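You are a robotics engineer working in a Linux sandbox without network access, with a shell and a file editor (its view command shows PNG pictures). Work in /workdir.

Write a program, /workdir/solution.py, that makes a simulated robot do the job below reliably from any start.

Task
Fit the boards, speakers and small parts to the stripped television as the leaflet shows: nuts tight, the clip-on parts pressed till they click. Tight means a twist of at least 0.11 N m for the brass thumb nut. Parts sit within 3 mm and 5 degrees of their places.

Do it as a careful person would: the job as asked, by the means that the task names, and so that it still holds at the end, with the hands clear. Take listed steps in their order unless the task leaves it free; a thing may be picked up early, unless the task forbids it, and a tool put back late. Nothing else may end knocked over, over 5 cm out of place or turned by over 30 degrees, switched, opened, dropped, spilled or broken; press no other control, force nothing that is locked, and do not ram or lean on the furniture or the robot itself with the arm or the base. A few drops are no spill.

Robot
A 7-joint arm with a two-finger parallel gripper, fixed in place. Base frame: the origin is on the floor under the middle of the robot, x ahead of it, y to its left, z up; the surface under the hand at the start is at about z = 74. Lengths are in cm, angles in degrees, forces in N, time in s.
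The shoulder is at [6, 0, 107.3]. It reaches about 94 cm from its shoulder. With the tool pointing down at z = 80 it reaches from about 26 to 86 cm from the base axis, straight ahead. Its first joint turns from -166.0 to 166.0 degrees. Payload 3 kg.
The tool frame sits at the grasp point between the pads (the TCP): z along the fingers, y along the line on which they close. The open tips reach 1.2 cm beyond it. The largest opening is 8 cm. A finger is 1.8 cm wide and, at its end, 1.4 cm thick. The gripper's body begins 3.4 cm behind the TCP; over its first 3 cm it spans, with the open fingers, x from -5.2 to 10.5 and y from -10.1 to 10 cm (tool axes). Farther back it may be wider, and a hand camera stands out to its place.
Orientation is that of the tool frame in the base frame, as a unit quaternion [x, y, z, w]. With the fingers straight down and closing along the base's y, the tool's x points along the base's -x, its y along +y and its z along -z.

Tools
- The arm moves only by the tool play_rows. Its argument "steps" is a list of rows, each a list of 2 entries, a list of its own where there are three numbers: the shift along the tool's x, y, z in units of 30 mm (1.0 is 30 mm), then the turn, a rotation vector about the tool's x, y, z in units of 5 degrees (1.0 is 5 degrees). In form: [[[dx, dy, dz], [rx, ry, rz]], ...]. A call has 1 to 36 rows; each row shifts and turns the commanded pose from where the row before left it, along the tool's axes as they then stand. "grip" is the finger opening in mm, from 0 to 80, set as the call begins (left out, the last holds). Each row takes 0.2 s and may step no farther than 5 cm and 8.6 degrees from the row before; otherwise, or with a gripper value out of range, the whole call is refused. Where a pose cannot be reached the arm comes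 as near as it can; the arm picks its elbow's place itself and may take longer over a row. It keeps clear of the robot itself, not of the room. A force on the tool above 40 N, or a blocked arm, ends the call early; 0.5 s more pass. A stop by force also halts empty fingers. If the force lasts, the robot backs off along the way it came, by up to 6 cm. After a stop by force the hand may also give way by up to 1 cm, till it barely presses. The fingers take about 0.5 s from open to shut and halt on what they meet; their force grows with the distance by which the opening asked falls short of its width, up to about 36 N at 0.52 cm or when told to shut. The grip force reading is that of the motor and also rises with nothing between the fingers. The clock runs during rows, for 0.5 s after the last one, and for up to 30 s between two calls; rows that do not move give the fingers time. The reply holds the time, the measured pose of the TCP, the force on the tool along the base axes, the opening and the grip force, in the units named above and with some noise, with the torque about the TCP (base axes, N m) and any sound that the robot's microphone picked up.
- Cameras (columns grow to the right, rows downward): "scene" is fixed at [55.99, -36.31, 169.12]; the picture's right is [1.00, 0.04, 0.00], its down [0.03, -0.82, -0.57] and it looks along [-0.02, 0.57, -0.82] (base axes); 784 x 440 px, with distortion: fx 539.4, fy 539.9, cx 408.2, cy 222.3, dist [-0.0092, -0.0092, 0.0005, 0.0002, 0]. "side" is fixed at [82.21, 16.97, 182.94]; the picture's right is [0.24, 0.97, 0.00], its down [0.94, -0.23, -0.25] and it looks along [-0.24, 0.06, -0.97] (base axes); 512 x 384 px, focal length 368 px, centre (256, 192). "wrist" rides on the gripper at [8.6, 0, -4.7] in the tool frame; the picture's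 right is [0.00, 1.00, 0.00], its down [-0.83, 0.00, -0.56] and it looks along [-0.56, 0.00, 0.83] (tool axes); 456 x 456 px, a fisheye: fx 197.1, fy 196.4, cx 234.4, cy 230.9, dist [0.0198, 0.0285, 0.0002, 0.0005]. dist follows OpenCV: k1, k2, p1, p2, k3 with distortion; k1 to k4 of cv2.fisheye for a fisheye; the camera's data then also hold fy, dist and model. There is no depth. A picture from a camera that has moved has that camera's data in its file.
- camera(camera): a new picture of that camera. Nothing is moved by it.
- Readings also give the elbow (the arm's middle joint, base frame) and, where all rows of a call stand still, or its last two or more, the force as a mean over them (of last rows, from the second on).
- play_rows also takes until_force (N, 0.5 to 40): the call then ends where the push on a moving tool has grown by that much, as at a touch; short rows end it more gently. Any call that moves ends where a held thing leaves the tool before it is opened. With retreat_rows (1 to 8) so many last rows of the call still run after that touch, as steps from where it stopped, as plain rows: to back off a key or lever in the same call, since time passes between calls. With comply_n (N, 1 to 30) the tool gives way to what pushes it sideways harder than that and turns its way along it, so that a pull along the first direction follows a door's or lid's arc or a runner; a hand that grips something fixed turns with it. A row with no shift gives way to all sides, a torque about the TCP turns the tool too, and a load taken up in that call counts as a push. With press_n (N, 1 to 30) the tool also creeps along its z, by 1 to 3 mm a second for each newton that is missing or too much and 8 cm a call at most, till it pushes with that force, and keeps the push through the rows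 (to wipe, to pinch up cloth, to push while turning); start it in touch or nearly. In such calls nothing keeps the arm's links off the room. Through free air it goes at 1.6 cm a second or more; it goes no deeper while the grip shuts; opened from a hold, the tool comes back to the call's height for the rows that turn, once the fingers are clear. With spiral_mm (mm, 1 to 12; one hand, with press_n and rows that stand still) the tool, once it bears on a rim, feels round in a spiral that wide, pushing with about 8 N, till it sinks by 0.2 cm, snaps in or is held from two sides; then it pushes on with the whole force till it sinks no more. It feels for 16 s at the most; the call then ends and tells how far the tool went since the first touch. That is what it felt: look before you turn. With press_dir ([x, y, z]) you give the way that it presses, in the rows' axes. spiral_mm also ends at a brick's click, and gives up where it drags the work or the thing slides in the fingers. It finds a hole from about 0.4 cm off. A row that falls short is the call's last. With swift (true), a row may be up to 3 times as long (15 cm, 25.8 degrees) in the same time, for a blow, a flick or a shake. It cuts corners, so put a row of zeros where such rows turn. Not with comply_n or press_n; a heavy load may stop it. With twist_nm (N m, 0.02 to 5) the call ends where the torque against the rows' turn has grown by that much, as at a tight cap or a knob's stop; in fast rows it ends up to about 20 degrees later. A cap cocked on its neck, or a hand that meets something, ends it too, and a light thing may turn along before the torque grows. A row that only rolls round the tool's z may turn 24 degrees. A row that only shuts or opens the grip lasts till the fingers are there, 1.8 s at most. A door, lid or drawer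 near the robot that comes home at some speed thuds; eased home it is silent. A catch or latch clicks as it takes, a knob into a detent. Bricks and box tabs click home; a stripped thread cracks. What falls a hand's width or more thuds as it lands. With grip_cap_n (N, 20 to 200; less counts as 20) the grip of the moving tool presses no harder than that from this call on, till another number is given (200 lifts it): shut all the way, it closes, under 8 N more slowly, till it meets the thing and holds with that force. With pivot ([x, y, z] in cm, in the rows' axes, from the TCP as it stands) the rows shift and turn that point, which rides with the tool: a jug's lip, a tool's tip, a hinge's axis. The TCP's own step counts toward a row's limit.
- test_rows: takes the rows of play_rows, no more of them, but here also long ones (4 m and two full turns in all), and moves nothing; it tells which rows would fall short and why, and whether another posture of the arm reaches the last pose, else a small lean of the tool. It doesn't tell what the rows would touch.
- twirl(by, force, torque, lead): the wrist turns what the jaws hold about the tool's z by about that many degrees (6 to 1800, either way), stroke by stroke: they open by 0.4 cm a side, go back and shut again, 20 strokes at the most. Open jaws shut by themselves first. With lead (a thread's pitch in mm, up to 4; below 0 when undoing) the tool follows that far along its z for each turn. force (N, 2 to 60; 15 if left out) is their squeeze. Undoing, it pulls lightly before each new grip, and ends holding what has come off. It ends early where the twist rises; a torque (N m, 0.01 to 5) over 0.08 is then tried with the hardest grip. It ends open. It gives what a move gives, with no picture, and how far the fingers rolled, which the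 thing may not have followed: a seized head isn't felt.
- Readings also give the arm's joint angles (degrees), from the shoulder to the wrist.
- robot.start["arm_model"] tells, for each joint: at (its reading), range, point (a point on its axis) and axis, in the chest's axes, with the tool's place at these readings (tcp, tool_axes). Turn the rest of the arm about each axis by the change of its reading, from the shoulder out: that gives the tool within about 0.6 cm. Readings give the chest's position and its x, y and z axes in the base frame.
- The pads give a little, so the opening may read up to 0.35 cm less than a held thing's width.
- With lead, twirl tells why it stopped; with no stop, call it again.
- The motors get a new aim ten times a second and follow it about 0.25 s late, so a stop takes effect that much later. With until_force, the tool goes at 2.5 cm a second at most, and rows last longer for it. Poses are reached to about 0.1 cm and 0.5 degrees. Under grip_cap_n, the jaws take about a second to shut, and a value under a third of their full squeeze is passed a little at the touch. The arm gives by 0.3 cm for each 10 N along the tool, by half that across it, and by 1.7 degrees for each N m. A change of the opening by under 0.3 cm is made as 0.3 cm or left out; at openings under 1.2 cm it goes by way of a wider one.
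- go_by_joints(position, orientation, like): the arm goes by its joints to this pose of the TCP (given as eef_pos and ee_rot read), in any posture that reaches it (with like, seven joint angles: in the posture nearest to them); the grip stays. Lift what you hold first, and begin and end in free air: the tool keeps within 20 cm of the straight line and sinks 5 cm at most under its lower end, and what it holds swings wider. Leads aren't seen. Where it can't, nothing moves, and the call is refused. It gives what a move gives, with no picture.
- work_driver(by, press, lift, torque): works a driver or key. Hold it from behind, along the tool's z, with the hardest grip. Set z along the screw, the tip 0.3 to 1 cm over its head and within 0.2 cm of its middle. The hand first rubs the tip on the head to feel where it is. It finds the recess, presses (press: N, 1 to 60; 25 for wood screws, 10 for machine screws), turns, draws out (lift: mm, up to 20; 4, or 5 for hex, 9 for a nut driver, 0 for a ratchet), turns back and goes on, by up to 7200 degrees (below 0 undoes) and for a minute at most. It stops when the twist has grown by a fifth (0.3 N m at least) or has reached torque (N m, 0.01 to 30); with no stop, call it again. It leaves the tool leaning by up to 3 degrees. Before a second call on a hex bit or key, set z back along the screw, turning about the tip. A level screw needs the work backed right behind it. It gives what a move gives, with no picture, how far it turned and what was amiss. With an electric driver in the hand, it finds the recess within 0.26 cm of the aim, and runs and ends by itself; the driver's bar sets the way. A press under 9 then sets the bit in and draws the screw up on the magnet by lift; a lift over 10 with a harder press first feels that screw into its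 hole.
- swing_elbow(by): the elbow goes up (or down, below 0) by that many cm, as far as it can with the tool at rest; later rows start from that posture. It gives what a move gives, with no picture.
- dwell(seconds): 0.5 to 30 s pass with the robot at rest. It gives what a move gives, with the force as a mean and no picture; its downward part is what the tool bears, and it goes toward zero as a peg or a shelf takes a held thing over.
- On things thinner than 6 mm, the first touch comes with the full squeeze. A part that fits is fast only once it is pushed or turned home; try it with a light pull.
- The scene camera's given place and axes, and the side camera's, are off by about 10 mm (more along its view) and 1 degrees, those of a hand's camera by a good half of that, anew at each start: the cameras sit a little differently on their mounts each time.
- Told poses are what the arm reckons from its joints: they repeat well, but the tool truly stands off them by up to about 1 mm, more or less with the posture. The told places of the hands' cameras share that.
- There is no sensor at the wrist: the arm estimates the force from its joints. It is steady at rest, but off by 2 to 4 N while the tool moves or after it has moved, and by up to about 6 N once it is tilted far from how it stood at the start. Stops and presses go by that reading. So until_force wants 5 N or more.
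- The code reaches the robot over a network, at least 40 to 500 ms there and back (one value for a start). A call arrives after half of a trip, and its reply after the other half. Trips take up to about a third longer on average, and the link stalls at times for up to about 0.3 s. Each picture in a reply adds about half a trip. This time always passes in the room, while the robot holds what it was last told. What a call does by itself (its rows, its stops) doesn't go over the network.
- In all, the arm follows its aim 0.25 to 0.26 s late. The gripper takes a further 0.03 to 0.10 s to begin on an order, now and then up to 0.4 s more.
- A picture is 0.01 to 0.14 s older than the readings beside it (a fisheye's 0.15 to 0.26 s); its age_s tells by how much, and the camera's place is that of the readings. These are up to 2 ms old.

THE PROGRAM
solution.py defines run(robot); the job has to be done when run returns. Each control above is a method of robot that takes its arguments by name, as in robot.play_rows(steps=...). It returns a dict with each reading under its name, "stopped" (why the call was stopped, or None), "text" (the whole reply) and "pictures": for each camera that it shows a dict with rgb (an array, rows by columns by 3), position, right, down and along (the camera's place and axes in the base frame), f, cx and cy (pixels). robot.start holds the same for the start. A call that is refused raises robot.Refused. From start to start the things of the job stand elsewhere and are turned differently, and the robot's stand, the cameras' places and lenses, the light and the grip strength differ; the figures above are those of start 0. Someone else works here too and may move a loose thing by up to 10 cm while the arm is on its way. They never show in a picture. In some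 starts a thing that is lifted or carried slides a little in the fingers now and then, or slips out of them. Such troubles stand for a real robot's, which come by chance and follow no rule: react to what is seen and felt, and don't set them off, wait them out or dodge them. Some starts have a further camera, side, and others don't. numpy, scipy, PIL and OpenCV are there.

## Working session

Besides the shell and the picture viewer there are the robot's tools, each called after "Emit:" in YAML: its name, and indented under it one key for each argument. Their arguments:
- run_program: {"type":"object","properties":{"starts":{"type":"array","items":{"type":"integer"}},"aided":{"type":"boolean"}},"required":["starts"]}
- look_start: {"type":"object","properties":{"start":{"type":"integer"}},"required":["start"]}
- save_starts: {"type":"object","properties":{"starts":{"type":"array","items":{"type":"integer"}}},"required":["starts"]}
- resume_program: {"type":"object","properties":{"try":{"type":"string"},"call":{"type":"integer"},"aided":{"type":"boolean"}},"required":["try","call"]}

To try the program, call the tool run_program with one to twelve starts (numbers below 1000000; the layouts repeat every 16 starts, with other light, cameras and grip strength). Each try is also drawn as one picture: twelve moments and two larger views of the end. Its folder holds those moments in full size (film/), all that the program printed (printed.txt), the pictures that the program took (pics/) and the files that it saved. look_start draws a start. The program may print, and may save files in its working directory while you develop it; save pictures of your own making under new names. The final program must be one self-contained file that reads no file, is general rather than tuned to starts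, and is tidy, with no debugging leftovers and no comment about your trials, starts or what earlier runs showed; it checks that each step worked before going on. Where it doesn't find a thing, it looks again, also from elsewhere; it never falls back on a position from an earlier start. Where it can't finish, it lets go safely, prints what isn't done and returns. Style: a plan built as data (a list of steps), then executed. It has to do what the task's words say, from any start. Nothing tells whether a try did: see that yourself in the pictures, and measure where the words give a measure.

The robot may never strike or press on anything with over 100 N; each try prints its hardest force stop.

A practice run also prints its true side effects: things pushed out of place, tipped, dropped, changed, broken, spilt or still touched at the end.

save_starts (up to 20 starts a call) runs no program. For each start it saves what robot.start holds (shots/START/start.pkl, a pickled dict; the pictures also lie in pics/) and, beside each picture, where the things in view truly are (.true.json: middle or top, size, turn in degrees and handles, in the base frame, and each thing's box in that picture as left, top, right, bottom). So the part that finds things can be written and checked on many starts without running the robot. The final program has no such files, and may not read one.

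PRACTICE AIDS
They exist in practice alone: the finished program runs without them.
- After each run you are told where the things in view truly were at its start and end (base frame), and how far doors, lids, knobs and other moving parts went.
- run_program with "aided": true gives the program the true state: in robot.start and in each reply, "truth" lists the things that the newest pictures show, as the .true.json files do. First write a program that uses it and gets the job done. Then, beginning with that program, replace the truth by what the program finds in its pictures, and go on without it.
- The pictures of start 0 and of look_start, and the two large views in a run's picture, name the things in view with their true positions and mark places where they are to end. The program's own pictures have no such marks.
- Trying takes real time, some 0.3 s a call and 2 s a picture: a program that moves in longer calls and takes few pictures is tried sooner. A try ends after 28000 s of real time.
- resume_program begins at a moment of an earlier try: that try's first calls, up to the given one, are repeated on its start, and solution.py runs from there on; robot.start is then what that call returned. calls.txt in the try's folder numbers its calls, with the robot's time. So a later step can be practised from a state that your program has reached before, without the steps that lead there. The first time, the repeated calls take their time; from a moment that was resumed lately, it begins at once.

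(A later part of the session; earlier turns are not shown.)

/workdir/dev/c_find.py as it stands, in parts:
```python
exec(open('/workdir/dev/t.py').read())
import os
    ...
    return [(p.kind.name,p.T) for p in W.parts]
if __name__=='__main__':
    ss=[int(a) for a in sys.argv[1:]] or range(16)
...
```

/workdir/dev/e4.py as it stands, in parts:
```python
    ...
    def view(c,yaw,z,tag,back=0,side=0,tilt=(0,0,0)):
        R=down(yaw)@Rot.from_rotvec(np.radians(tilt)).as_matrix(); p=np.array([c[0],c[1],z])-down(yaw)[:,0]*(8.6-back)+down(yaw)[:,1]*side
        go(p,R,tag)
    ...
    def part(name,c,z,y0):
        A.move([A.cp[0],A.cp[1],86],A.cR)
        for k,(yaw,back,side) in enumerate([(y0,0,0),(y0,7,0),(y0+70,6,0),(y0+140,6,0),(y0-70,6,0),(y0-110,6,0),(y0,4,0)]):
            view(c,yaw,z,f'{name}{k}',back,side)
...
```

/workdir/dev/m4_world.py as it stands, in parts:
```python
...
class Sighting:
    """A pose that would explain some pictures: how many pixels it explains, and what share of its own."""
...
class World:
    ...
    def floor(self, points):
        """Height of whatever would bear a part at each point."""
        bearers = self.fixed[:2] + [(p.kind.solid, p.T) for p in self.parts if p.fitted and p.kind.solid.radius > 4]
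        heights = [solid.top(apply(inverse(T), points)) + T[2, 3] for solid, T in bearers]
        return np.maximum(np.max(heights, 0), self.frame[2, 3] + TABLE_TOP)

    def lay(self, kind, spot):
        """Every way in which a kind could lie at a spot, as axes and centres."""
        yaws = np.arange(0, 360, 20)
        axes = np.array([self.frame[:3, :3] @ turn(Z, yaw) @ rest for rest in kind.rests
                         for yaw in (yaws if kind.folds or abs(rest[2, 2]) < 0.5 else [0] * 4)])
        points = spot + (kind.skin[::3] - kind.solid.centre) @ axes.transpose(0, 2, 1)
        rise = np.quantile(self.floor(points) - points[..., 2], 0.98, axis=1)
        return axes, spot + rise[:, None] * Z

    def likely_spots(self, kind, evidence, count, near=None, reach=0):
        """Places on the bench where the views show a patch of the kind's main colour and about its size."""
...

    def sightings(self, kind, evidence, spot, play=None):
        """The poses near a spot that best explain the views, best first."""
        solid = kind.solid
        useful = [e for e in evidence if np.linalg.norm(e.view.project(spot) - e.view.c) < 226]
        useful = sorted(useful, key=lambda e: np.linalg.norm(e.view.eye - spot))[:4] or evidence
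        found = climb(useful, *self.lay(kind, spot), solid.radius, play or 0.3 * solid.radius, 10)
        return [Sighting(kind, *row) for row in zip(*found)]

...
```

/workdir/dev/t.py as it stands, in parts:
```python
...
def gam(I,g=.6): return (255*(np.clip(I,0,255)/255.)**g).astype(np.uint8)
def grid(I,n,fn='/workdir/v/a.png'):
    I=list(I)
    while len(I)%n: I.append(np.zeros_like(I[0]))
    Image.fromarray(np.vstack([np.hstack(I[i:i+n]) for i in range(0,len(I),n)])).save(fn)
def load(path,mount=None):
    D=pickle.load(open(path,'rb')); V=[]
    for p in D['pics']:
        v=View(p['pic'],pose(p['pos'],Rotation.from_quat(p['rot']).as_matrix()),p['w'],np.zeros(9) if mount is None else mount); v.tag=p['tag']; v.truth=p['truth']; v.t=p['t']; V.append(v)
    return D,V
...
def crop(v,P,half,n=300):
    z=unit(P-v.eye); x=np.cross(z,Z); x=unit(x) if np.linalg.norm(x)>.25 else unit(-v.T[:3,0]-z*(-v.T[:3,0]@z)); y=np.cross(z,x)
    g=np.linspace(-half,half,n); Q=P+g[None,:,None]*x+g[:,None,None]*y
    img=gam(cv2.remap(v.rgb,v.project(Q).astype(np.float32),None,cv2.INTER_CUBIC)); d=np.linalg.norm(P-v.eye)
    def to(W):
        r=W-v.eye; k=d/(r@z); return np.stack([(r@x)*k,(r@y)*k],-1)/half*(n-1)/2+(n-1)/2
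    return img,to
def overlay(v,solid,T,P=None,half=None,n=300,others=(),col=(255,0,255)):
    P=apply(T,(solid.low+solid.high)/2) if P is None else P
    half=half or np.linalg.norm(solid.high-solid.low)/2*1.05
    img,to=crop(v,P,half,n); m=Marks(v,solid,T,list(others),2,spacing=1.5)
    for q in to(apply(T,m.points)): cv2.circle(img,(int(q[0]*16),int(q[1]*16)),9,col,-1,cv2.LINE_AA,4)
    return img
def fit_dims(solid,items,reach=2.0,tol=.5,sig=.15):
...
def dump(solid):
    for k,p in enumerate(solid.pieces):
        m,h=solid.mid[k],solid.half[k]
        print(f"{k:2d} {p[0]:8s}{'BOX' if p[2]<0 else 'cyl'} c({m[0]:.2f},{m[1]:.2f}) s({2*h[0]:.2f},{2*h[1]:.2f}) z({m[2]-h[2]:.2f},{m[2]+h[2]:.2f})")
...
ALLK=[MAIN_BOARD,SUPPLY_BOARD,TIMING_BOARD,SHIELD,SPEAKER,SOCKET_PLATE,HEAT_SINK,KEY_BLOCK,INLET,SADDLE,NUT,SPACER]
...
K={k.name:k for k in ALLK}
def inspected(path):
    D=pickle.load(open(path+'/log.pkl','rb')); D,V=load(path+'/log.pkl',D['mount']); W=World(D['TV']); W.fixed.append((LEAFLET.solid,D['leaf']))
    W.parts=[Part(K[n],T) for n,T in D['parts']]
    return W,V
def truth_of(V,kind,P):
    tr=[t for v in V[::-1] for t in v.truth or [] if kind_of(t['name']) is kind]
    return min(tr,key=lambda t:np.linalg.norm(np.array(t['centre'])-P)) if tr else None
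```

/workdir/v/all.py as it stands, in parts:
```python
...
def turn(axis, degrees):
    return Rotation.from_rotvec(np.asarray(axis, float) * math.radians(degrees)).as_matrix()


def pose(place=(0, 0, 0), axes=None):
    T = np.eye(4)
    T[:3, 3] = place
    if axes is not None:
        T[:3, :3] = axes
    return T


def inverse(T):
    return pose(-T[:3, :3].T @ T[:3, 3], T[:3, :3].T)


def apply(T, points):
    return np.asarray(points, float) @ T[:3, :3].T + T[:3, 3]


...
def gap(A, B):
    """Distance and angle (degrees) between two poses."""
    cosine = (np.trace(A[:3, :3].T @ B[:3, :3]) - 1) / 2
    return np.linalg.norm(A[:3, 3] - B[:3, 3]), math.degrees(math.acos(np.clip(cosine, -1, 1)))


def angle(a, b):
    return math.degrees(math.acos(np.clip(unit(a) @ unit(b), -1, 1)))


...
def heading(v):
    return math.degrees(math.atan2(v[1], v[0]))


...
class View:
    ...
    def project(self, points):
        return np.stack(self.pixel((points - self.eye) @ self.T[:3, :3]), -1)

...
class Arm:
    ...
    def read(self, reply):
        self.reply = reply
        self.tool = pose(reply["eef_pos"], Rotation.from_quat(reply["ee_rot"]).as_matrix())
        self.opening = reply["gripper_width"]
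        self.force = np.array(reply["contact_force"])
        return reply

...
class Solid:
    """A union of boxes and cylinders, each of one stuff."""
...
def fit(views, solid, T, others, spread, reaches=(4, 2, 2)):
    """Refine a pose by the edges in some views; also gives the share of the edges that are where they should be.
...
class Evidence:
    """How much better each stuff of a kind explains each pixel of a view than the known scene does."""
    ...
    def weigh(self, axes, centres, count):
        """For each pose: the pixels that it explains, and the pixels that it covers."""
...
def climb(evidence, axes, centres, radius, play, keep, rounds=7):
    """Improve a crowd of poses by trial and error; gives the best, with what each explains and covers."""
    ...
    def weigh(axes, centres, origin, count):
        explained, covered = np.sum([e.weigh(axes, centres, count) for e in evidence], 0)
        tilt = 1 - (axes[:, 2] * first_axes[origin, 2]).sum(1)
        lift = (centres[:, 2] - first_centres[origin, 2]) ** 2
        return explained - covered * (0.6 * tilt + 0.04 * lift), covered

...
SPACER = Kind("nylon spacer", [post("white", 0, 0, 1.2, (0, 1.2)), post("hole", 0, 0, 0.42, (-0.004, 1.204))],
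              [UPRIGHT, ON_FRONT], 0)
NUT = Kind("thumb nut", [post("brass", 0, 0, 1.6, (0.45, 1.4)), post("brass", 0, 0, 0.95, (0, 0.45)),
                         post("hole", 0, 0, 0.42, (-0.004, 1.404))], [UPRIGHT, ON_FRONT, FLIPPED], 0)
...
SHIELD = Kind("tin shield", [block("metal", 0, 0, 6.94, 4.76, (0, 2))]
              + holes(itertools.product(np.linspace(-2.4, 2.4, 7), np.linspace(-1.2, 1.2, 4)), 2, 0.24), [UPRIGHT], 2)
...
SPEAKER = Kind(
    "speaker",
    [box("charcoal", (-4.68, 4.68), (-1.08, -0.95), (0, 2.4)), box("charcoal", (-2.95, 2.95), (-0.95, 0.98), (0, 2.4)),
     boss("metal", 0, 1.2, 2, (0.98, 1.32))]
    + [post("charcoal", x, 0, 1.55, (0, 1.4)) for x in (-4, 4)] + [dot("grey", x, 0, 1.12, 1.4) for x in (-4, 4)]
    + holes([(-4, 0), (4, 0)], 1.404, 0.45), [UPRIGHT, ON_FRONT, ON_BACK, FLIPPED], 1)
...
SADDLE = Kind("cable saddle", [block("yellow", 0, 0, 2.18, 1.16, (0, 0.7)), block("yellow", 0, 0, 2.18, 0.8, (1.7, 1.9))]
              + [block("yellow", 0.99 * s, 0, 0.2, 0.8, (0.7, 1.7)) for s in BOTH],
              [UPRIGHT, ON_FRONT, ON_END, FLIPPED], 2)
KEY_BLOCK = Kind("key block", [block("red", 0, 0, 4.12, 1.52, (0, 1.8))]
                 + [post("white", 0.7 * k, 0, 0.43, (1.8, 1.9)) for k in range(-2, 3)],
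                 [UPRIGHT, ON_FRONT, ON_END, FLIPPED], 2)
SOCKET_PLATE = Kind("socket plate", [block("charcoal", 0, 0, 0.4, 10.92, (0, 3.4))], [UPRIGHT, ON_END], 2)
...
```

View /workdir/v/a.png

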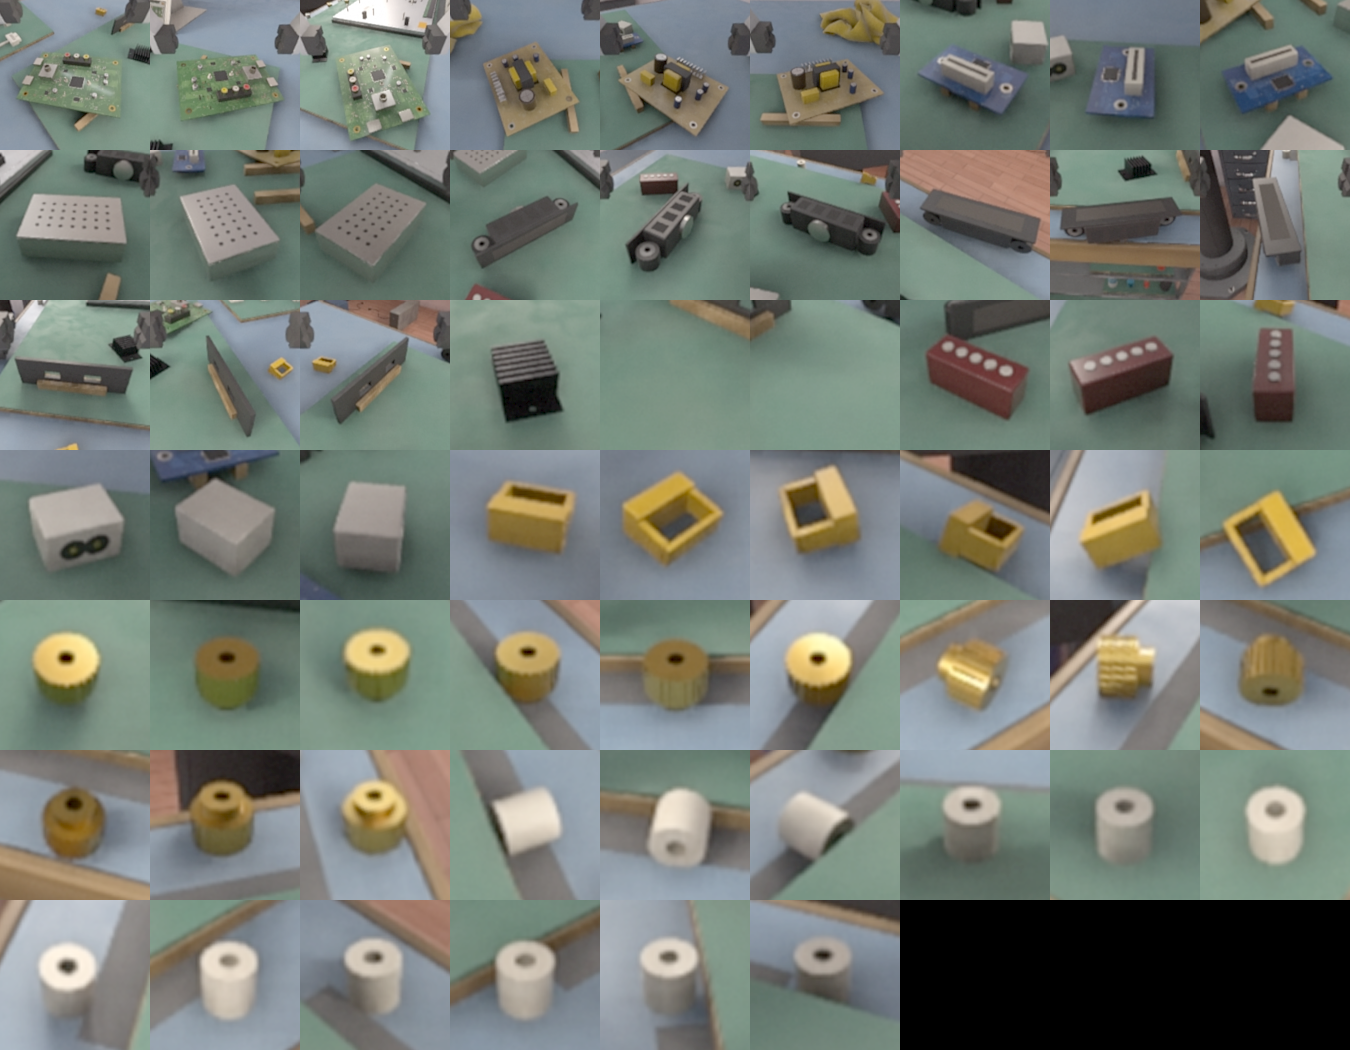

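```bash
cd /workdir; export OMP_NUM_THREADS=1 OPENBLAS_NUM_THREADS=1; python - <<'E'
s=open('dev/m4_world.py').read()
s=s.replace('''    def lay(self, kind, spot):
        """Every way in which a kind could lie at a spot, as axes and centres."""
        yaws = np.arange(0, 360, 20)
        axes = np.array([self.frame[:3, :3] @ turn(Z, yaw) @ rest for rest in kind.rests
''','''    def lay(self, kind, spot, rests):
        """Every way in which a kind could lie at a spot, as axes and centres."""
        yaws = np.arange(0, 360, 20)
        axes = np.array([self.frame[:3, :3] @ turn(Z, yaw) @ rest for rest in rests
''')
a=s.index('    def sightings(self'); 
s=s[:a]+'''    def sighting(self, kind, evidence, spot, rests):
        """The pose near a spot that best explains the colours of the views."""
        solid = kind.solid
        useful = [e for e in evidence if np.linalg.norm(e.view.project(spot) - e.view.c) < 226]
        useful = sorted(useful, key=lambda e: np.linalg.norm(e.view.eye - spot))[:4] or evidence
        found = climb(useful, *self.lay(kind, spot, rests), solid.radius, 0.3 * solid.radius, 10)
        return Sighting(kind, *(column[0] for column in found))

    def search(self, kind, views, count, without=(), near=None, reach=0):
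        """The best sightings of a kind, at different places."""
        scene = self.scene(*without)
        evidence = [Evidence(view, scene, kind) for view in views]
        spots = self.likely_spots(kind, evidence, count, near, reach)
        found = []
        for seen in sorted((self.sighting(kind, evidence, spot, kind.rests) for spot in spots), key=lambda s: -s.share):
            if all(np.linalg.norm(seen.centre - other.centre) > 0.8 * kind.solid.radius for other in found):
                found.append(seen)
        return found

    def identify(self, part, views):
        """The poses that fit close views of a part, best first, each with its score."""
        kind, solid, scene = part.kind, part.kind.solid, self.scene(part)
        evidence = [Evidence(view, scene, kind) for view in views]
        guesses = [self.sighting(kind, evidence, part.centre, [rest]).T for rest in kind.rests]
        spread = np.array([0.15 + 0.06 * solid.radius] * 3 + [8] * 3)
        found = []
        for T in guesses:
            T = fit(views, solid, T, scene, spread, (8, 4))[0]
            middle = pose(apply(T, solid.centre))
            up = T[:3, np.argmax(abs(T[2, :3]))]
            for yaw in (0, 180, 90, 270) if abs(T[2, 2]) < 0.7 else (0, 180)[:1 + (kind.folds == 1)]:
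                tried, edges = fit(views, solid, middle @ pose(axes=turn(up, yaw)) @ inverse(middle) @ T, scene, spread)
                found.append((tried, edges))
        axes, centres = np.array([T[:3, :3] for T, _ in found]), np.array([apply(T, solid.centre) for T, _ in found])
        explained, covered = np.sum([e.weigh(axes, centres, 600) for e in evidence], 0)
        colours = explained / max(covered[explained.argmax()], 30)
        return sorted(((colour + edges, T, colour, edges) for colour, (T, edges) in zip(colours, found)), key=lambda f: -f[0])
'''
open('dev/m4_world.py','w').write(s)
E
cat > dev/c_id.py <<'E'
exec(open('/workdir/dev/t.py').read())
from multiprocessing import Pool
for k in ALLK: k.aspects
def differ(kind,A,B):
    if kind is SPACER: a=angle(A[:3,2],B[:3,2]); return min(a,180-a)
    if kind.folds==0: return angle(A[:3,2],B[:3,2])
    return min(gap(A@pose(axes=turn(Z,360*k/kind.folds)),B)[1] for k in range(kind.folds))
def one(path):
    W,V=inspected(path); out=[]; R=[]
    for i,p in enumerate(W.parts):
        U=[v for v in V if v.tag==i]
        if not U or (len(sys.argv)>1 and sys.argv[1] not in p.kind.name): continue
        t0=time.time(); F=W.identify(p,U); b=F[0]; alt=[f for f in F if differ(p.kind,f[1],b[1])>25]; T=b[1]; c=apply(T,p.kind.solid.centre)
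        t=truth_of(V,p.kind,c); e=c-t['centre'] if t and np.linalg.norm(c-t['centre'])<2 else None; tilt=angle(T[:3,2],Z)
        low=(apply(T,p.kind.skin)[:,2]-W.floor(apply(T,p.kind.skin))).min()
        per=360/p.kind.folds if p.kind.folds else 1e-9; dy=((heading(T[:3,0])-t['yaw']+90*(p.kind is SOCKET_PLATE)+per/2)%per-per/2) if e is not None else 0
        out.append((ALLK.index(p.kind),f"{p.kind.name[:12]:12s} {path[-7:]:7s} c{b[2]:.2f} e{b[3]:.2f} "+(f"m{b[2]-alt[0][2]:5.2f},{b[3]-alt[0][3]:5.2f} " if alt else ' '*13)+f"gap{low:5.2f} t{tilt:5.1f}"+(f"/{t['tilt']:<3} dy{dy:5.1f} {e.round(2)}" if e is not None else '')))
        R.append((i,T)); p.T=T
    pickle.dump(R,open(path+'/ident.pkl','wb')); return out
if __name__=='__main__':
    with Pool(2) as p: R=p.map(one,sorted(glob.glob('runs/013_*')),1)
    for _,l in sorted(sum(R,[])): print(l)
E
time python dev/c_id.py > v/id.txt; grep -v -e nylon -e thumb v/id.txt
```

```text
main board   _start2 c0.73 e0.45 m 0.21, 0.21 gap-0.00 t  7.7/8   dy -0.4 [-0.01 -0.03 -0.05]
main board   _start7 c0.72 e0.41 m 0.23, 0.21 gap 0.02 t 10.0/10  dy -0.0 [0.07 0.12 0.03]
main board   start10 c0.71 e0.48 m 0.27, 0.23 gap 0.02 t  7.7/8   dy -0.2 [-0.1   0.05 -0.  ]
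main board   start13 c0.70 e0.42 m 0.25, 0.21 gap 0.05 t  7.6/8   dy -0.0 [0.01 0.09 0.  ]
main board   start20 c0.78 e0.44 m 0.27, 0.19 gap 0.05 t  9.1/9   dy -0.4 [-0.05 -0.05 -0.04]
main board   start24 c0.67 e0.38 m 0.24, 0.20 gap 0.05 t  7.5/8   dy  0.3 [0.11 0.05 0.09]
supply board _start2 c0.56 e0.48 m 0.15, 0.13 gap-0.00 t  0.2/0   dy -0.2 [ 0.01 -0.09 -0.07]
supply board _start7 c0.57 e0.54 m 0.14, 0.14 gap 0.03 t  6.6/7   dy -0.1 [-0.01  0.2   0.08]
supply board start10 c0.54 e0.52 m 0.17, 0.13 gap 0.00 t  0.1/0   dy  0.3 [-0.08 -0.03 -0.03]
supply board start13 c0.52 e0.57 m 0.12, 0.14 gap-0.00 t  0.2/0   dy  0.1 [-0.03  0.17 -0.03]
supply board start20 c0.55 e0.58 m 0.18, 0.15 gap 0.03 t  0.3/0   dy -0.1 [-0.14 -0.05  0.  ]
supply board start24 c0.58 e0.44 m 0.16, 0.14 gap 0.06 t  8.1/8   dy  0.5 [0.08 0.03 0.04]
timing board _start2 c0.68 e0.57 m 0.38, 0.34 gap 0.03 t  0.3/0   dy  0.1 [ 0.06 -0.08  0.05]
timing board _start7 c0.62 e0.53 m 0.34, 0.34 gap 0.05 t  0.6/0   dy  0.2 [-0.03  0.2   0.16]
timing board start10 c0.63 e0.62 m 0.37, 0.34 gap 0.02 t  0.6/0   dy  0.2 [-0.13  0.03  0.08]
timing board start13 c0.67 e0.54 m 0.37, 0.33 gap 0.02 t  0.6/0   dy  0.1 [-0.02  0.11  0.08]
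timing board start20 c0.68 e0.58 m 0.39, 0.36 gap 0.06 t  0.4/0   dy  0.3 [-0.03 -0.1   0.1 ]
timing board start24 c0.60 e0.50 m 0.37, 0.35 gap 0.05 t  0.4/0   dy -0.0 [0.1  0.09 0.13]
tin shield   _start2 c0.44 e0.10              gap-0.87 t  9.7/0   dy 41.2 [-0.31 -0.77 -0.39]
tin shield   _start7 c0.75 e0.48              gap 0.05 t  0.2/0   dy -0.4 [-0.05  0.15  0.11]
tin shield   start10 c0.90 e0.49              gap 0.02 t  0.1/0   dy  0.4 [-0.13 -0.05  0.03]
tin shield   start13 c0.84 e0.47              gap 0.02 t  0.1/0   dy -0.0 [-0.05  0.16  0.03]
tin shield   start20 c0.87 e0.48              gap 0.03 t  0.0/0   dy  0.0 [-0.07 -0.06  0.03]
tin shield   start24 c0.86 e0.41              gap 0.02 t  0.2/0   dy  0.0 [0.05 0.09 0.08]
speaker      _start2 c0.71 e0.46 m 0.08, 0.05 gap 0.18 t 90.5/90  dy  0.6 [-0.01 -0.11  0.07]
speaker      _start2 c0.75 e0.39 m 0.12, 0.01 gap-0.08 t  1.6/0   dy  0.0 [-0.05 -0.11 -0.05]
speaker      _start7 c0.76 e0.39 m 0.08, 0.05 gap-0.41 t  3.8/0   dy -0.1 [-0.07  0.2  -0.06]
speaker      _start7 c0.82 e0.41 m 0.10, 0.02 gap-0.04 t  0.3/0   dy  0.5 [-0.11  0.16  0.03]
speaker      start10 c0.78 e0.44 m 0.07, 0.04 gap-0.06 t  1.8/0   dy -0.3 [-0.05 -0.01 -0.02]
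speaker      start10 c0.80 e0.49 m 0.10, 0.06 gap-0.06 t  2.3/0   dy  0.0 [-0.12 -0.02 -0.02]
speaker      start13 c0.76 e0.41 m 0.10, 0.02 gap-0.06 t  1.8/0   dy -0.2 [ 0.02  0.12 -0.03]
speaker      start13 c0.79 e0.41 m 0.09, 0.01 gap-0.06 t  0.7/0   dy  0.2 [ 0.05  0.09 -0.02]
speaker      start20 c0.83 e0.44 m 0.08, 0.05 gap 0.02 t  0.8/0   dy -0.0 [-0.05 -0.01  0.04]
speaker      start20 c0.87 e0.49 m 0.07, 0.05 gap 0.03 t 28.6/30  dy -0.1 [-0.09 -0.02 -0.  ]
speaker      start24 c0.65 e0.47 m 0.05, 0.02 gap 0.17 t 91.2/90  dy  0.1 [0.15 0.04 0.12]
speaker      start24 c0.73 e0.41 m 0.09, 0.04 gap-0.05 t  1.5/0   dy  0.2 [0.16 0.03 0.02]
socket plate _start2 c0.71 e0.68 m 0.42, 0.44 gap-0.94 t  0.3
socket plate _start7 c0.70 e0.63 m 0.43, 0.37 gap-0.07 t  0.4
socket plate start10 c0.67 e0.63 m 0.54, 0.46 gap-0.94 t  0.3
socket plate start13 c-0.34 e0.20 m 0.01, 0.00 gap-2.50 t 87.9
socket plate start20 c0.67 e0.74 m 0.34, 0.44 gap-0.89 t  0.5
socket plate start24 c0.65 e0.58 m 0.47, 0.40 gap 0.02 t  0.4
heat sink    _start2 c0.77 e0.63 m 0.29, 0.29 gap-0.02 t  0.5/0   dy -0.1 [-0.03 -0.11 -0.03]
heat sink    _start7 c0.69 e0.57 m 0.24, 0.36 gap-0.06 t  0.6/0   dy  0.2 [-0.01  0.12  0.01]
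heat sink    start10 c0.72 e0.68 m 0.22, 0.30 gap-0.04 t 20.5/20  dy  0.1 [-0.06 -0.01 -0.02]
heat sink    start13 c0.76 e0.63 m 0.34, 0.33 gap-0.02 t  0.3/0   dy  0.2 [-0.02  0.15 -0.  ]
heat sink    start20 c0.63 e0.62 m 0.23, 0.33 gap 0.01 t  0.7/0   dy  0.6 [-0.11 -0.08  0.03]
heat sink    start24 c-0.35 e0.07 m-0.01, 0.01 gap-2.11 t109.0/0   dy 15.0 [ 0.58  0.06 -1.13]
key block    _start2 c0.68 e0.52 m 0.08, 0.01 gap 0.08 t  0.8
key block    _start7 c0.55 e0.51 m 0.06, 0.00 gap 0.13 t 17.8
key block    start10 c0.66 e0.64 m 0.08,-0.05 gap 0.06 t  1.4
key block    start13 c0.69 e0.62 m-0.04, 0.06 gap-0.06 t179.7
key block    start20 c0.57 e0.58 m 0.10,-0.01 gap 0.12 t 14.3
key block    start24 c0.57 e0.63 m-0.07, 0.08 gap-0.05 t177.0
mains inlet  _start2 c0.72 e0.57 m 0.05, 0.08 gap-0.00 t 91.2/90  dy  0.8 [ 0.   -0.07 -0.02]
mains inlet  _start7 c0.71 e0.64 m 0.03, 0.03 gap 0.04 t 89.8/90  dy -0.5 [-0.02  0.13  0.08]
mains inlet  start10 c0.70 e0.65 m 0.02, 0.04 gap 0.02 t 89.6/90  dy  0.0 [-0.14 -0.05  0.  ]
mains inlet  start13 c0.78 e0.66 m 0.06, 0.05 gap 0.03 t 90.7/90  dy  0.3 [-0.03  0.09  0.03]
mains inlet  start20 c0.81 e0.71 m 0.05, 0.05 gap 0.06 t 89.9/90  dy  0.2 [-0.11 -0.04  0.03]
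mains inlet  start24 c0.68 e0.60 m 0.05, 0.05 gap 0.03 t 91.1/90  dy  0.6 [0.06 0.05 0.07]
cable saddle _start2 c0.51 e0.56 m 0.15, 0.24 gap 0.02 t 89.6
cable saddle _start2 c0.54 e0.59 m 0.23, 0.27 gap 0.04 t 90.6
cable saddle _start7 c0.57 e0.47 m 0.21, 0.24 gap 0.01 t 99.4
cable saddle _start7 c0.57 e0.53 m 0.24, 0.21 gap 0.02 t 90.9
cable saddle start10 c-0.13 e0.19 m-0.19, 0.19 gap-0.72 t168.1
cable saddle start10 c0.54 e0.67 m 0.22, 0.29 gap 0.03 t 90.9
cable saddle start13 c0.58 e0.55 m 0.26, 0.28 gap 0.07 t 90.3
cable saddle start13 c0.58 e0.63 m 0.22, 0.24 gap 0.03 t 90.6
cable saddle start20 c0.58 e0.64 m 0.19, 0.25 gap 0.08 t 90.0
cable saddle start20 c0.64 e0.68 m 0.34, 0.30 gap 0.06 t 90.6
cable saddle start24 c0.51 e0.45 m 0.18, 0.20 gap 0.05 t 99.1
cable saddle start24 c0.55 e0.46 m 0.25, 0.17 gap-0.02 t100.8
real	0m59.132s
user	1m48.574s
sys	0m1.676s
```

```bash
cd /workdir; export OMP_NUM_THREADS=1 OPENBLAS_NUM_THREADS=1; grep -e nylon -e thumb v/id.txt | cut -c1-3,13-200 | sed 's/dy -\?0.0//; s/dy  0.0//'; cat > /tmp/a.py <<'E'
exec(open('/workdir/dev/t.py').read())
I=[]
for path,kind in (('13',SOCKET_PLATE),('10',SADDLE),('2',SHIELD)):
  W,V=inspected('runs/013_start'+path)
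  for i,p in enumerate(W.parts):
    if p.kind is kind:
      for v in [v for v in V if v.tag==i]: I.append(crop(v,p.centre,8,220)[0])
grid(I,6)
E
python /tmp/a.py
```

```text
thu _start2 c0.50 e0.39 m 0.13, 0.15 gap 0.00 t  0.7/0    [-0.01 -0.1  -0.  ]
thu _start2 c0.53 e0.43 m 0.14, 0.15 gap 0.02 t  0.5/0    [-0.04 -0.1   0.  ]
thu _start2 c0.54 e0.37 m 0.12, 0.12 gap-0.03 t  0.9/0    [ 0.02 -0.07 -0.04]
thu _start2 c0.57 e0.41 m 0.13, 0.16 gap 0.01 t  0.6/0    [ 0.04 -0.06 -0.01]
thu _start7 c0.51 e0.37 m 0.14, 0.14 gap-0.02 t  0.9/0    [0.01 0.16 0.04]
thu _start7 c0.52 e0.39 m 0.11, 0.16 gap-0.01 t  0.9/0    [0.07 0.2  0.04]
thu _start7 c0.52 e0.40 m 0.09, 0.21 gap 0.00 t  0.6/0    [0.04 0.17 0.06]
thu _start7 c0.58 e0.41 m 0.15, 0.16 gap-0.00 t  0.5/0    [-0.02  0.17  0.05]
thu start10 c0.21 e0.15 m 0.07, 0.01 gap 0.21 t 75.6
thu start10 c0.44 e0.42 m 0.11, 0.16 gap 0.01 t  0.8/0    [-0.1   0.01  0.03]
thu start10 c0.51 e0.44 m 0.06, 0.15 gap 0.02 t  0.4/0    [-0.1  -0.01  0.04]
thu start10 c0.59 e0.44 m 0.14, 0.16 gap 0.01 t  0.3/0    [-0.07  0.01  0.02]
thu start13 c0.43 e0.42 m 0.08, 0.15 gap 0.02 t  0.5/0    [0.01 0.14 0.03]
thu start13 c0.47 e0.39 m 0.12, 0.16 gap 0.01 t  0.6/0    [-0.01  0.12  0.03]
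thu start13 c0.55 e0.30 m 0.13, 0.08 gap-0.04 t 90.8/90   [0.   0.17 0.08]
thu start13 c0.55 e0.40 m 0.18, 0.15 gap 0.02 t  0.4/0    [0.01 0.11 0.04]
thu start20 c0.46 e0.42 m 0.09, 0.15 gap 0.02 t  0.8/0    [-0.11 -0.12  0.03]
thu start20 c0.47 e0.41 m 0.08, 0.13 gap 0.02 t  0.5/0    [-0.09 -0.09  0.02]
thu start20 c0.50 e0.45 m 0.10, 0.15 gap 0.03 t  0.8/0    [-0.07 -0.07  0.04]
thu start20 c0.52 e0.34 m 0.09, 0.10 gap-0.03 t 92.7/90   [-0.02 -0.11  0.1 ]
thu start24 c0.18 e0.31 m 0.04, 0.03 gap-0.03 t176.3/180  [0.15 0.11 0.06]
thu start24 c0.45 e0.35 m 0.06, 0.17 gap 0.00 t  1.8/0    [0.11 0.05 0.06]
thu start24 c0.48 e0.38 m 0.10, 0.20 gap-0.05 t  2.3/0    [ 0.21 -0.05  0.02]
thu start24 c0.56 e0.34 m 0.09, 0.12 gap-0.11 t 91.4/90   [0.19 0.09 0.05]
nyl _start2 c0.58 e0.57 m 0.17, 0.23 gap 0.04 t  0.4/0    [ 0.06 -0.08  0.02]
nyl _start2 c0.59 e0.58 m 0.16, 0.23 gap 0.02 t  1.0/0    [-0.03 -0.03  0.02]
nyl _start2 c0.63 e0.58 m 0.20, 0.24 gap 0.03 t  0.9/0    [ 0.02 -0.11  0.02]
nyl _start2 c0.68 e0.50 m 0.19, 0.24 gap 0.02 t  0.2/0    [ 0.05 -0.14  0.  ]
nyl _start7 c0.00 e0.00 m 0.00, 0.00 gap-0.89 t  6.1
nyl _start7 c0.50 e0.62 m 0.21, 0.38 gap-0.00 t  0.4/0    [0.03 0.13 0.06]
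nyl _start7 c0.51 e0.50 m 0.15, 0.24 gap-0.08 t 87.6/90   [-0.06  0.1  -0.01]
nyl _start7 c0.72 e0.64 m 0.19, 0.35 gap 0.00 t  0.4/0    [0.01 0.22 0.06]
nyl start10 c0.57 e0.64 m 0.24, 0.36 gap 0.01 t  0.5/0    [-0.08 -0.05  0.02]
nyl start10 c0.70 e0.65 m 0.22, 0.33 gap-0.01 t  0.5/0    [-0.09 -0.01  0.01]
nyl start10 c0.71 e0.70 m 0.16, 0.32 gap-0.00 t  0.2/0    [-0.1  -0.03  0.01]
nyl start10 c0.73 e0.66 m 0.18, 0.25 gap 0.01 t  0.5/0    [-0.07  0.02  0.02]
nyl start13 c0.52 e0.66 m 0.16, 0.32 gap 0.02 t  0.0/0    [-0.02  0.16  0.04]
nyl start13 c0.64 e0.66 m 0.27, 0.37 gap 0.00 t  0.5/0    [-0.02  0.14  0.02]
nyl start13 c0.68 e0.60 m 0.21, 0.25 gap 0.01 t  1.1/0    [0.01 0.13 0.03]
nyl start13 c0.76 e0.59 m 0.15, 0.22 gap 0.03 t  0.4/0    [-0.01  0.09  0.05]
nyl start20 c0.64 e0.67 m 0.14, 0.39 gap-0.01 t 90.5/90   [-0.05 -0.12  0.  ]
nyl start20 c0.71 e0.65 m 0.26, 0.31 gap-0.01 t 90.5/90   [-0.08 -0.07 -0.  ]
nyl start20 c0.80 e0.67 m 0.22, 0.33 gap 0.05 t  0.6/0    [-0.06 -0.05  0.06]
nyl start20 c0.83 e0.72 m 0.24, 0.30 gap 0.03 t  0.3/0    [-0.14 -0.06  0.04]
nyl start24 c0.52 e0.41 m 0.12, 0.18 gap 0.01 t  1.8/0    [0.09 0.06 0.07]
nyl start24 c0.62 e0.59 m 0.15, 0.27 gap-0.08 t 88.2/90   [ 0.21  0.07 -0.02]
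nyl start24 c0.63 e0.55 m 0.23, 0.25 gap-0.01 t  0.7/0    [0.09 0.07 0.04]
nyl start24 c0.64 e0.47 m 0.16, 0.09 gap 0.01 t  1.0/0    [0.15 0.08 0.06]
```

View /workdir/v/a.png

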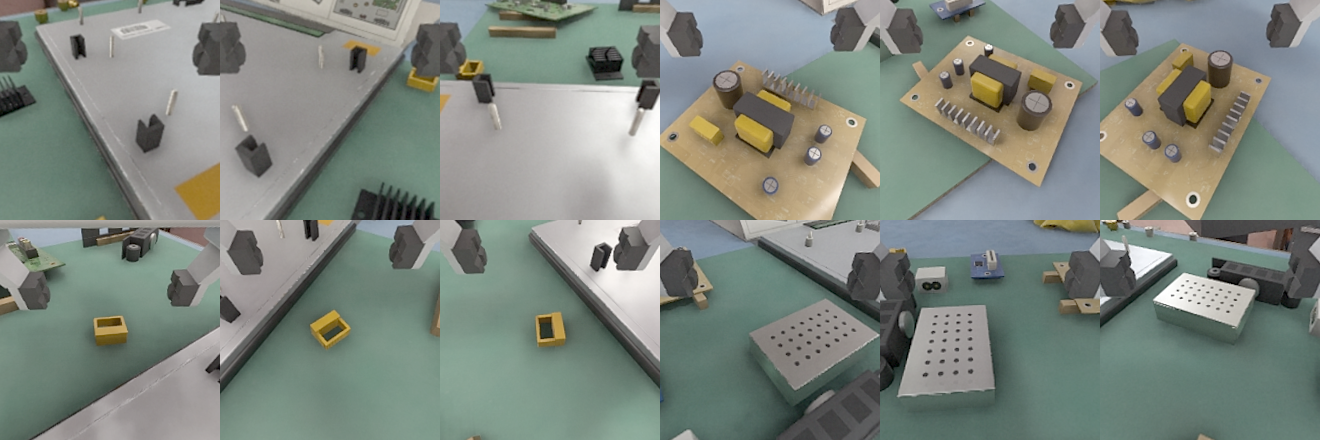

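```bash
cd /workdir; export OMP_NUM_THREADS=1 OPENBLAS_NUM_THREADS=1; cat > /tmp/a.py <<'E'
exec(open('/workdir/dev/t.py').read())
items={}
for path in sorted(glob.glob('runs/013_*')):
    W,V=inspected(path)
    R=pickle.load(open(path+'/ident.pkl','rb'))
    for i,T in R: W.parts[i].T=T
    for i,T in R:
        p=W.parts[i]; U=[v for v in V if v.tag==i]
        T2,e=fit(U,p.kind.solid,T,W.scene(p),np.array([.1]*3+[1]*3),(2,))
        if e>.28 and not(p.kind is KEY_BLOCK and T[2,2]<0): items.setdefault(p.kind.name,[]).append((U,T2,W.scene(p)))
I=[]
for n,L in items.items():
    k=K[n]; S=k.solid
    for it in range(3):
        S=fit_dims(S,[(v,T,o) for U,T,o in L for v in U])
        L=[(U,fit(U,S,T,o,np.array([.1]*3+[1]*3),(2,))[0],o) for U,T,o in L]
    print(n,len(L))
    if k is SHIELD: S=Solid(S.pieces[:2])
    dump(S)
    if k in(NUT,SPEAKER):
        for U,T,o in [l for l in L if l[1][2,2]<.5][:3]+L[:1]:
            I+=[overlay(v,k.solid,T,n=250,others=o) for v in U]
grid(I,6)
E
python /tmp/a.py
```

```text
main board 6
 0 green   BOX c(-0.00,0.00) s(14.01,10.02) z(0.12,0.13)
 1 charcoalBOX c(-0.80,0.80) s(1.89,1.88) z(0.22,0.25)
 2 metal   BOX c(3.80,-0.00) s(2.22,2.60) z(0.18,1.11)
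 3 unknown cyl c(3.80,0.01) s(0.87,0.87) z(1.13,1.83)
 4 charcoalBOX c(-0.01,-3.00) s(4.55,1.27) z(0.20,1.10)
 5 unknown cyl c(-1.50,-3.00) s(0.80,0.80) z(1.15,1.85)
 6 unknown cyl c(0.01,-3.00) s(0.77,0.77) z(1.15,1.86)
 7 unknown cyl c(1.50,-2.99) s(0.85,0.85) z(1.20,1.83)
 8 metal   BOX c(6.40,-2.00) s(1.20,1.50) z(0.20,0.68)
 9 metal   BOX c(6.40,1.99) s(1.24,1.50) z(0.20,0.66)
10 white   cyl c(-2.53,0.77) s(0.26,0.26) z(-0.07,0.84)
11 white   cyl c(0.89,0.80) s(0.27,0.27) z(-0.12,0.86)
12 hole    cyl c(-6.01,4.02) s(0.37,0.37) z(0.17,0.18)
13 hole    cyl c(6.01,4.01) s(0.38,0.38) z(0.15,0.16)
14 hole    cyl c(-6.00,-4.01) s(0.35,0.35) z(0.16,0.17)
15 hole    cyl c(6.00,-4.00) s(0.35,0.35) z(0.16,0.17)
supply board 6
 0 tan     BOX c(0.01,-0.00) s(11.24,8.85) z(0.12,0.13)
 1 charcoalBOX c(0.00,-0.00) s(3.15,1.36) z(0.19,2.51)
 2 yellow  BOX c(0.00,0.00) s(2.04,2.66) z(0.63,2.35)
 3 charcoalcyl c(-3.30,0.80) s(1.71,1.71) z(0.14,2.39)
 4 metal   cyl c(-3.29,0.78) s(1.34,1.34) z(2.34,2.35)
 5 yellow  BOX c(-2.79,-2.21) s(1.74,0.76) z(0.18,1.40)
 6 unknown BOX c(0.01,3.40) s(4.10,0.71) z(0.36,1.45)
 7 unknown cyl c(3.42,1.40) s(0.72,0.72) z(0.16,1.32)
 8 unknown cyl c(3.41,-0.22) s(0.69,0.69) z(0.14,1.33)
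 9 unknown cyl c(2.21,-2.80) s(0.73,0.73) z(0.17,1.37)
10 hole    cyl c(-4.80,3.60) s(0.36,0.36) z(0.16,0.17)
11 hole    cyl c(4.82,3.59) s(0.36,0.36) z(0.15,0.16)
12 hole    cyl c(-4.81,-3.61) s(0.38,0.38) z(0.16,0.17)
13 hole    cyl c(4.81,-3.60) s(0.35,0.35) z(0.17,0.18)
timing board 6
 0 blue    BOX c(0.00,0.01) s(5.61,3.41) z(-0.06,0.13)
 1 white   BOX c(0.00,0.60) s(3.00,0.90) z(0.16,1.06)
 2 grey    BOX c(-0.00,0.60) s(2.59,0.24) z(1.08,1.09)
 3 charcoalBOX c(0.00,-0.80) s(1.02,0.81) z(0.19,0.21)
 4 hole    cyl c(-2.20,-0.00) s(0.31,0.31) z(0.13,0.14)
 5 hole    cyl c(2.21,-0.00) s(0.31,0.31) z(0.15,0.16)
tin shield 5
 0 metal   BOX c(-0.00,-0.01) s(7.01,4.81) z(0.00,1.97)
 1 hole    cyl c(-2.40,-1.20) s(0.25,0.25) z(2.00,2.01)
speaker 12
 0 charcoalBOX c(-0.01,-1.02) s(9.35,0.18) z(0.03,2.37)
 1 charcoalBOX c(-0.02,-0.04) s(5.93,2.11) z(0.01,2.38)
 2 metal   cyl c(-0.00,1.22) s(2.01,0.32) z(0.21,2.23)
 3 charcoalcyl c(-3.86,0.08) s(1.66,1.66) z(-0.00,1.53)
 4 charcoalcyl c(3.84,0.09) s(1.65,1.65) z(0.01,1.54)
 5 grey    cyl c(-3.87,0.07) s(1.10,1.10) z(1.59,1.60)
 6 grey    cyl c(4.01,-0.04) s(1.18,1.18) z(1.45,1.46)
 7 hole    cyl c(-3.95,0.00) s(0.44,0.44) z(1.26,1.48)
 8 hole    cyl c(4.02,-0.02) s(0.48,0.48) z(1.40,1.41)
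socket plate 5
 0 charcoalBOX c(-0.00,0.00) s(0.38,10.98) z(0.04,3.40)
heat sink 5
 0 black   BOX c(-0.00,-0.00) s(4.20,2.59) z(0.02,0.22)
 1 black   BOX c(0.00,-0.00) s(2.40,2.58) z(0.21,1.59)
key block 4
 0 red     BOX c(-0.00,0.00) s(4.14,1.52) z(-0.03,1.78)
 1 white   cyl c(-1.41,-0.02) s(0.44,0.44) z(1.93,1.94)
 2 white   cyl c(-0.70,-0.01) s(0.44,0.44) z(1.92,1.93)
 3 white   cyl c(-0.00,-0.01) s(0.45,0.45) z(1.91,1.92)
 4 white   cyl c(0.70,-0.01) s(0.46,0.46) z(1.92,1.93)
 5 white   cyl c(1.41,0.00) s(0.46,0.46) z(1.92,1.93)
mains inlet 6
 0 white   BOX c(-0.00,0.01) s(2.76,1.72) z(0.01,2.18)
 1 hole    cyl c(-0.42,-0.02) s(0.95,0.95) z(2.18,2.19)
 2 hole    cyl c(0.43,-0.02) s(0.94,0.94) z(2.18,2.19)
cable saddle 11
 0 yellow  BOX c(0.00,0.01) s(2.17,1.15) z(0.01,0.70)
 1 yellow  BOX c(-0.01,0.01) s(2.18,0.75) z(1.70,1.90)
 2 yellow  BOX c(-1.00,0.01) s(0.22,0.79) z(0.70,1.73)
 3 yellow  BOX c(1.00,-0.00) s(0.23,0.81) z(0.71,1.72)
thumb nut 23
 0 brass   cyl c(-0.00,-0.00) s(1.63,1.63) z(0.42,1.40)
 1 brass   cyl c(-0.00,0.00) s(1.09,1.09) z(-0.01,0.40)
 2 hole    cyl c(-0.00,-0.00) s(0.42,0.42) z(-0.00,1.41)
nylon spacer 23
 0 white   cyl c(-0.00,0.00) s(1.20,1.20) z(0.00,1.20)
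 1 hole    cyl c(-0.00,-0.01) s(0.42,0.42) z(0.01,1.19)
```

View /workdir/v/a.png

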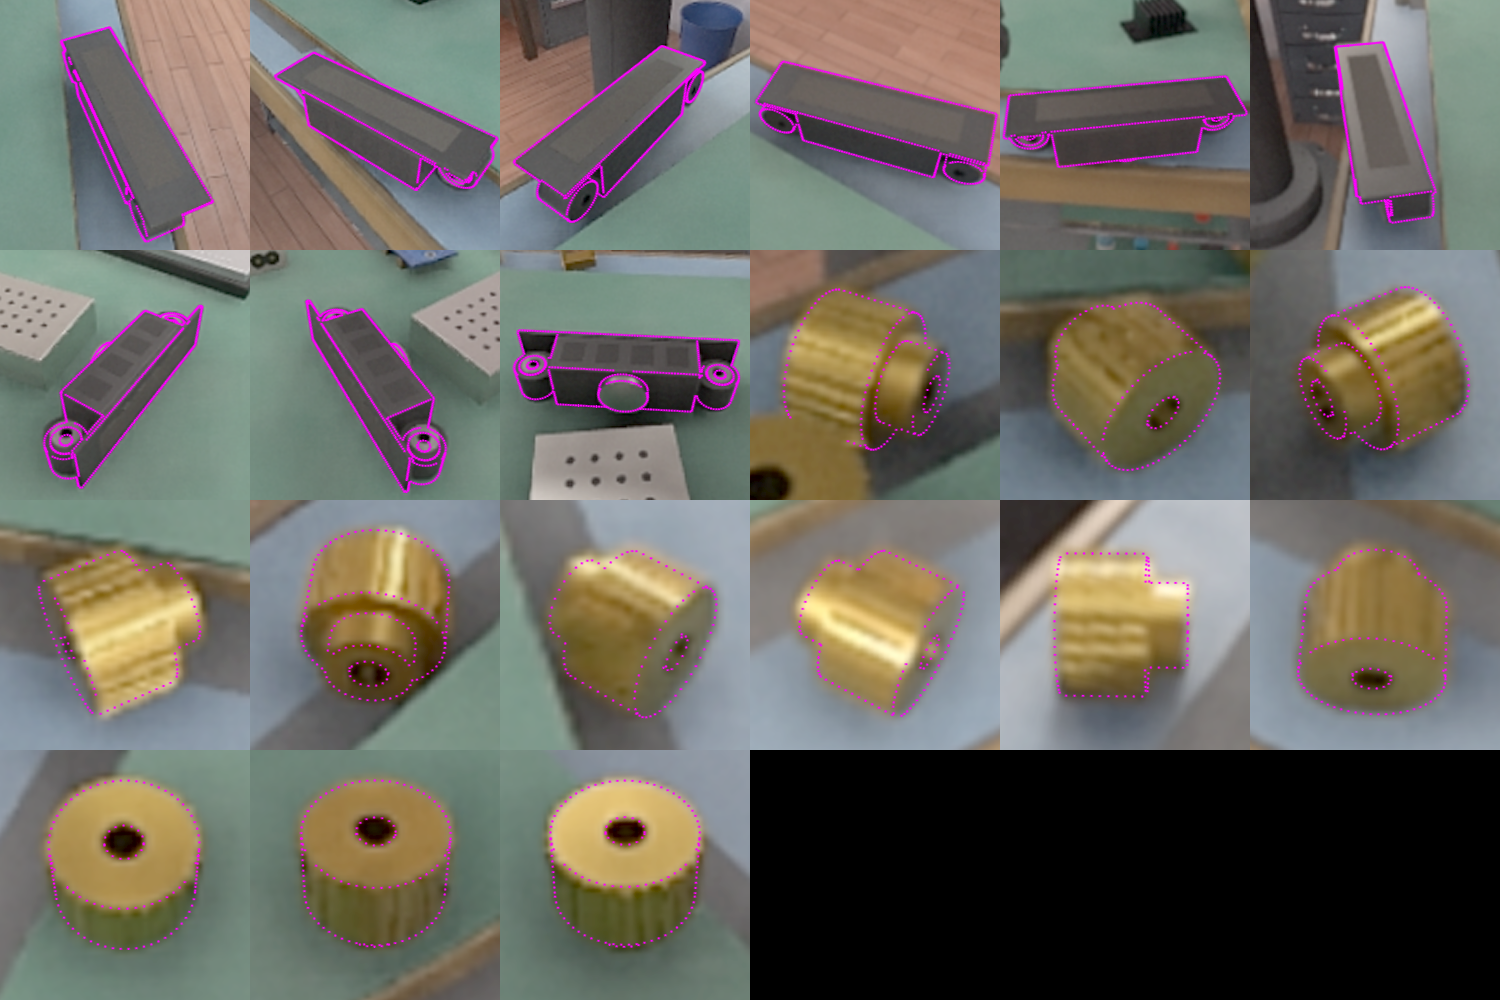

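```bash
cd /workdir; export OMP_NUM_THREADS=1 OPENBLAS_NUM_THREADS=1; cat > /tmp/a.py <<'E'
exec(open('/workdir/dev/t.py').read())
I=[]
for path in ('runs/013_start2','runs/013_start24','runs/013_start20'):
    W,V=inspected(path); R=pickle.load(open(path+'/ident.pkl','rb'))
    for i,T in R:
        if W.parts[i].kind is SPEAKER:
            for v in [v for v in V if v.tag==i]:
                P=min([apply(T,(x,0,1.2)) for x in(-3.6,3.6)],key=lambda P:np.linalg.norm(P-v.eye))
                I.append(gam(crop(v,P,2.4,240)[0],.6))
grid(I,6)
E
python /tmp/a.py
```

```text
(no output)
```

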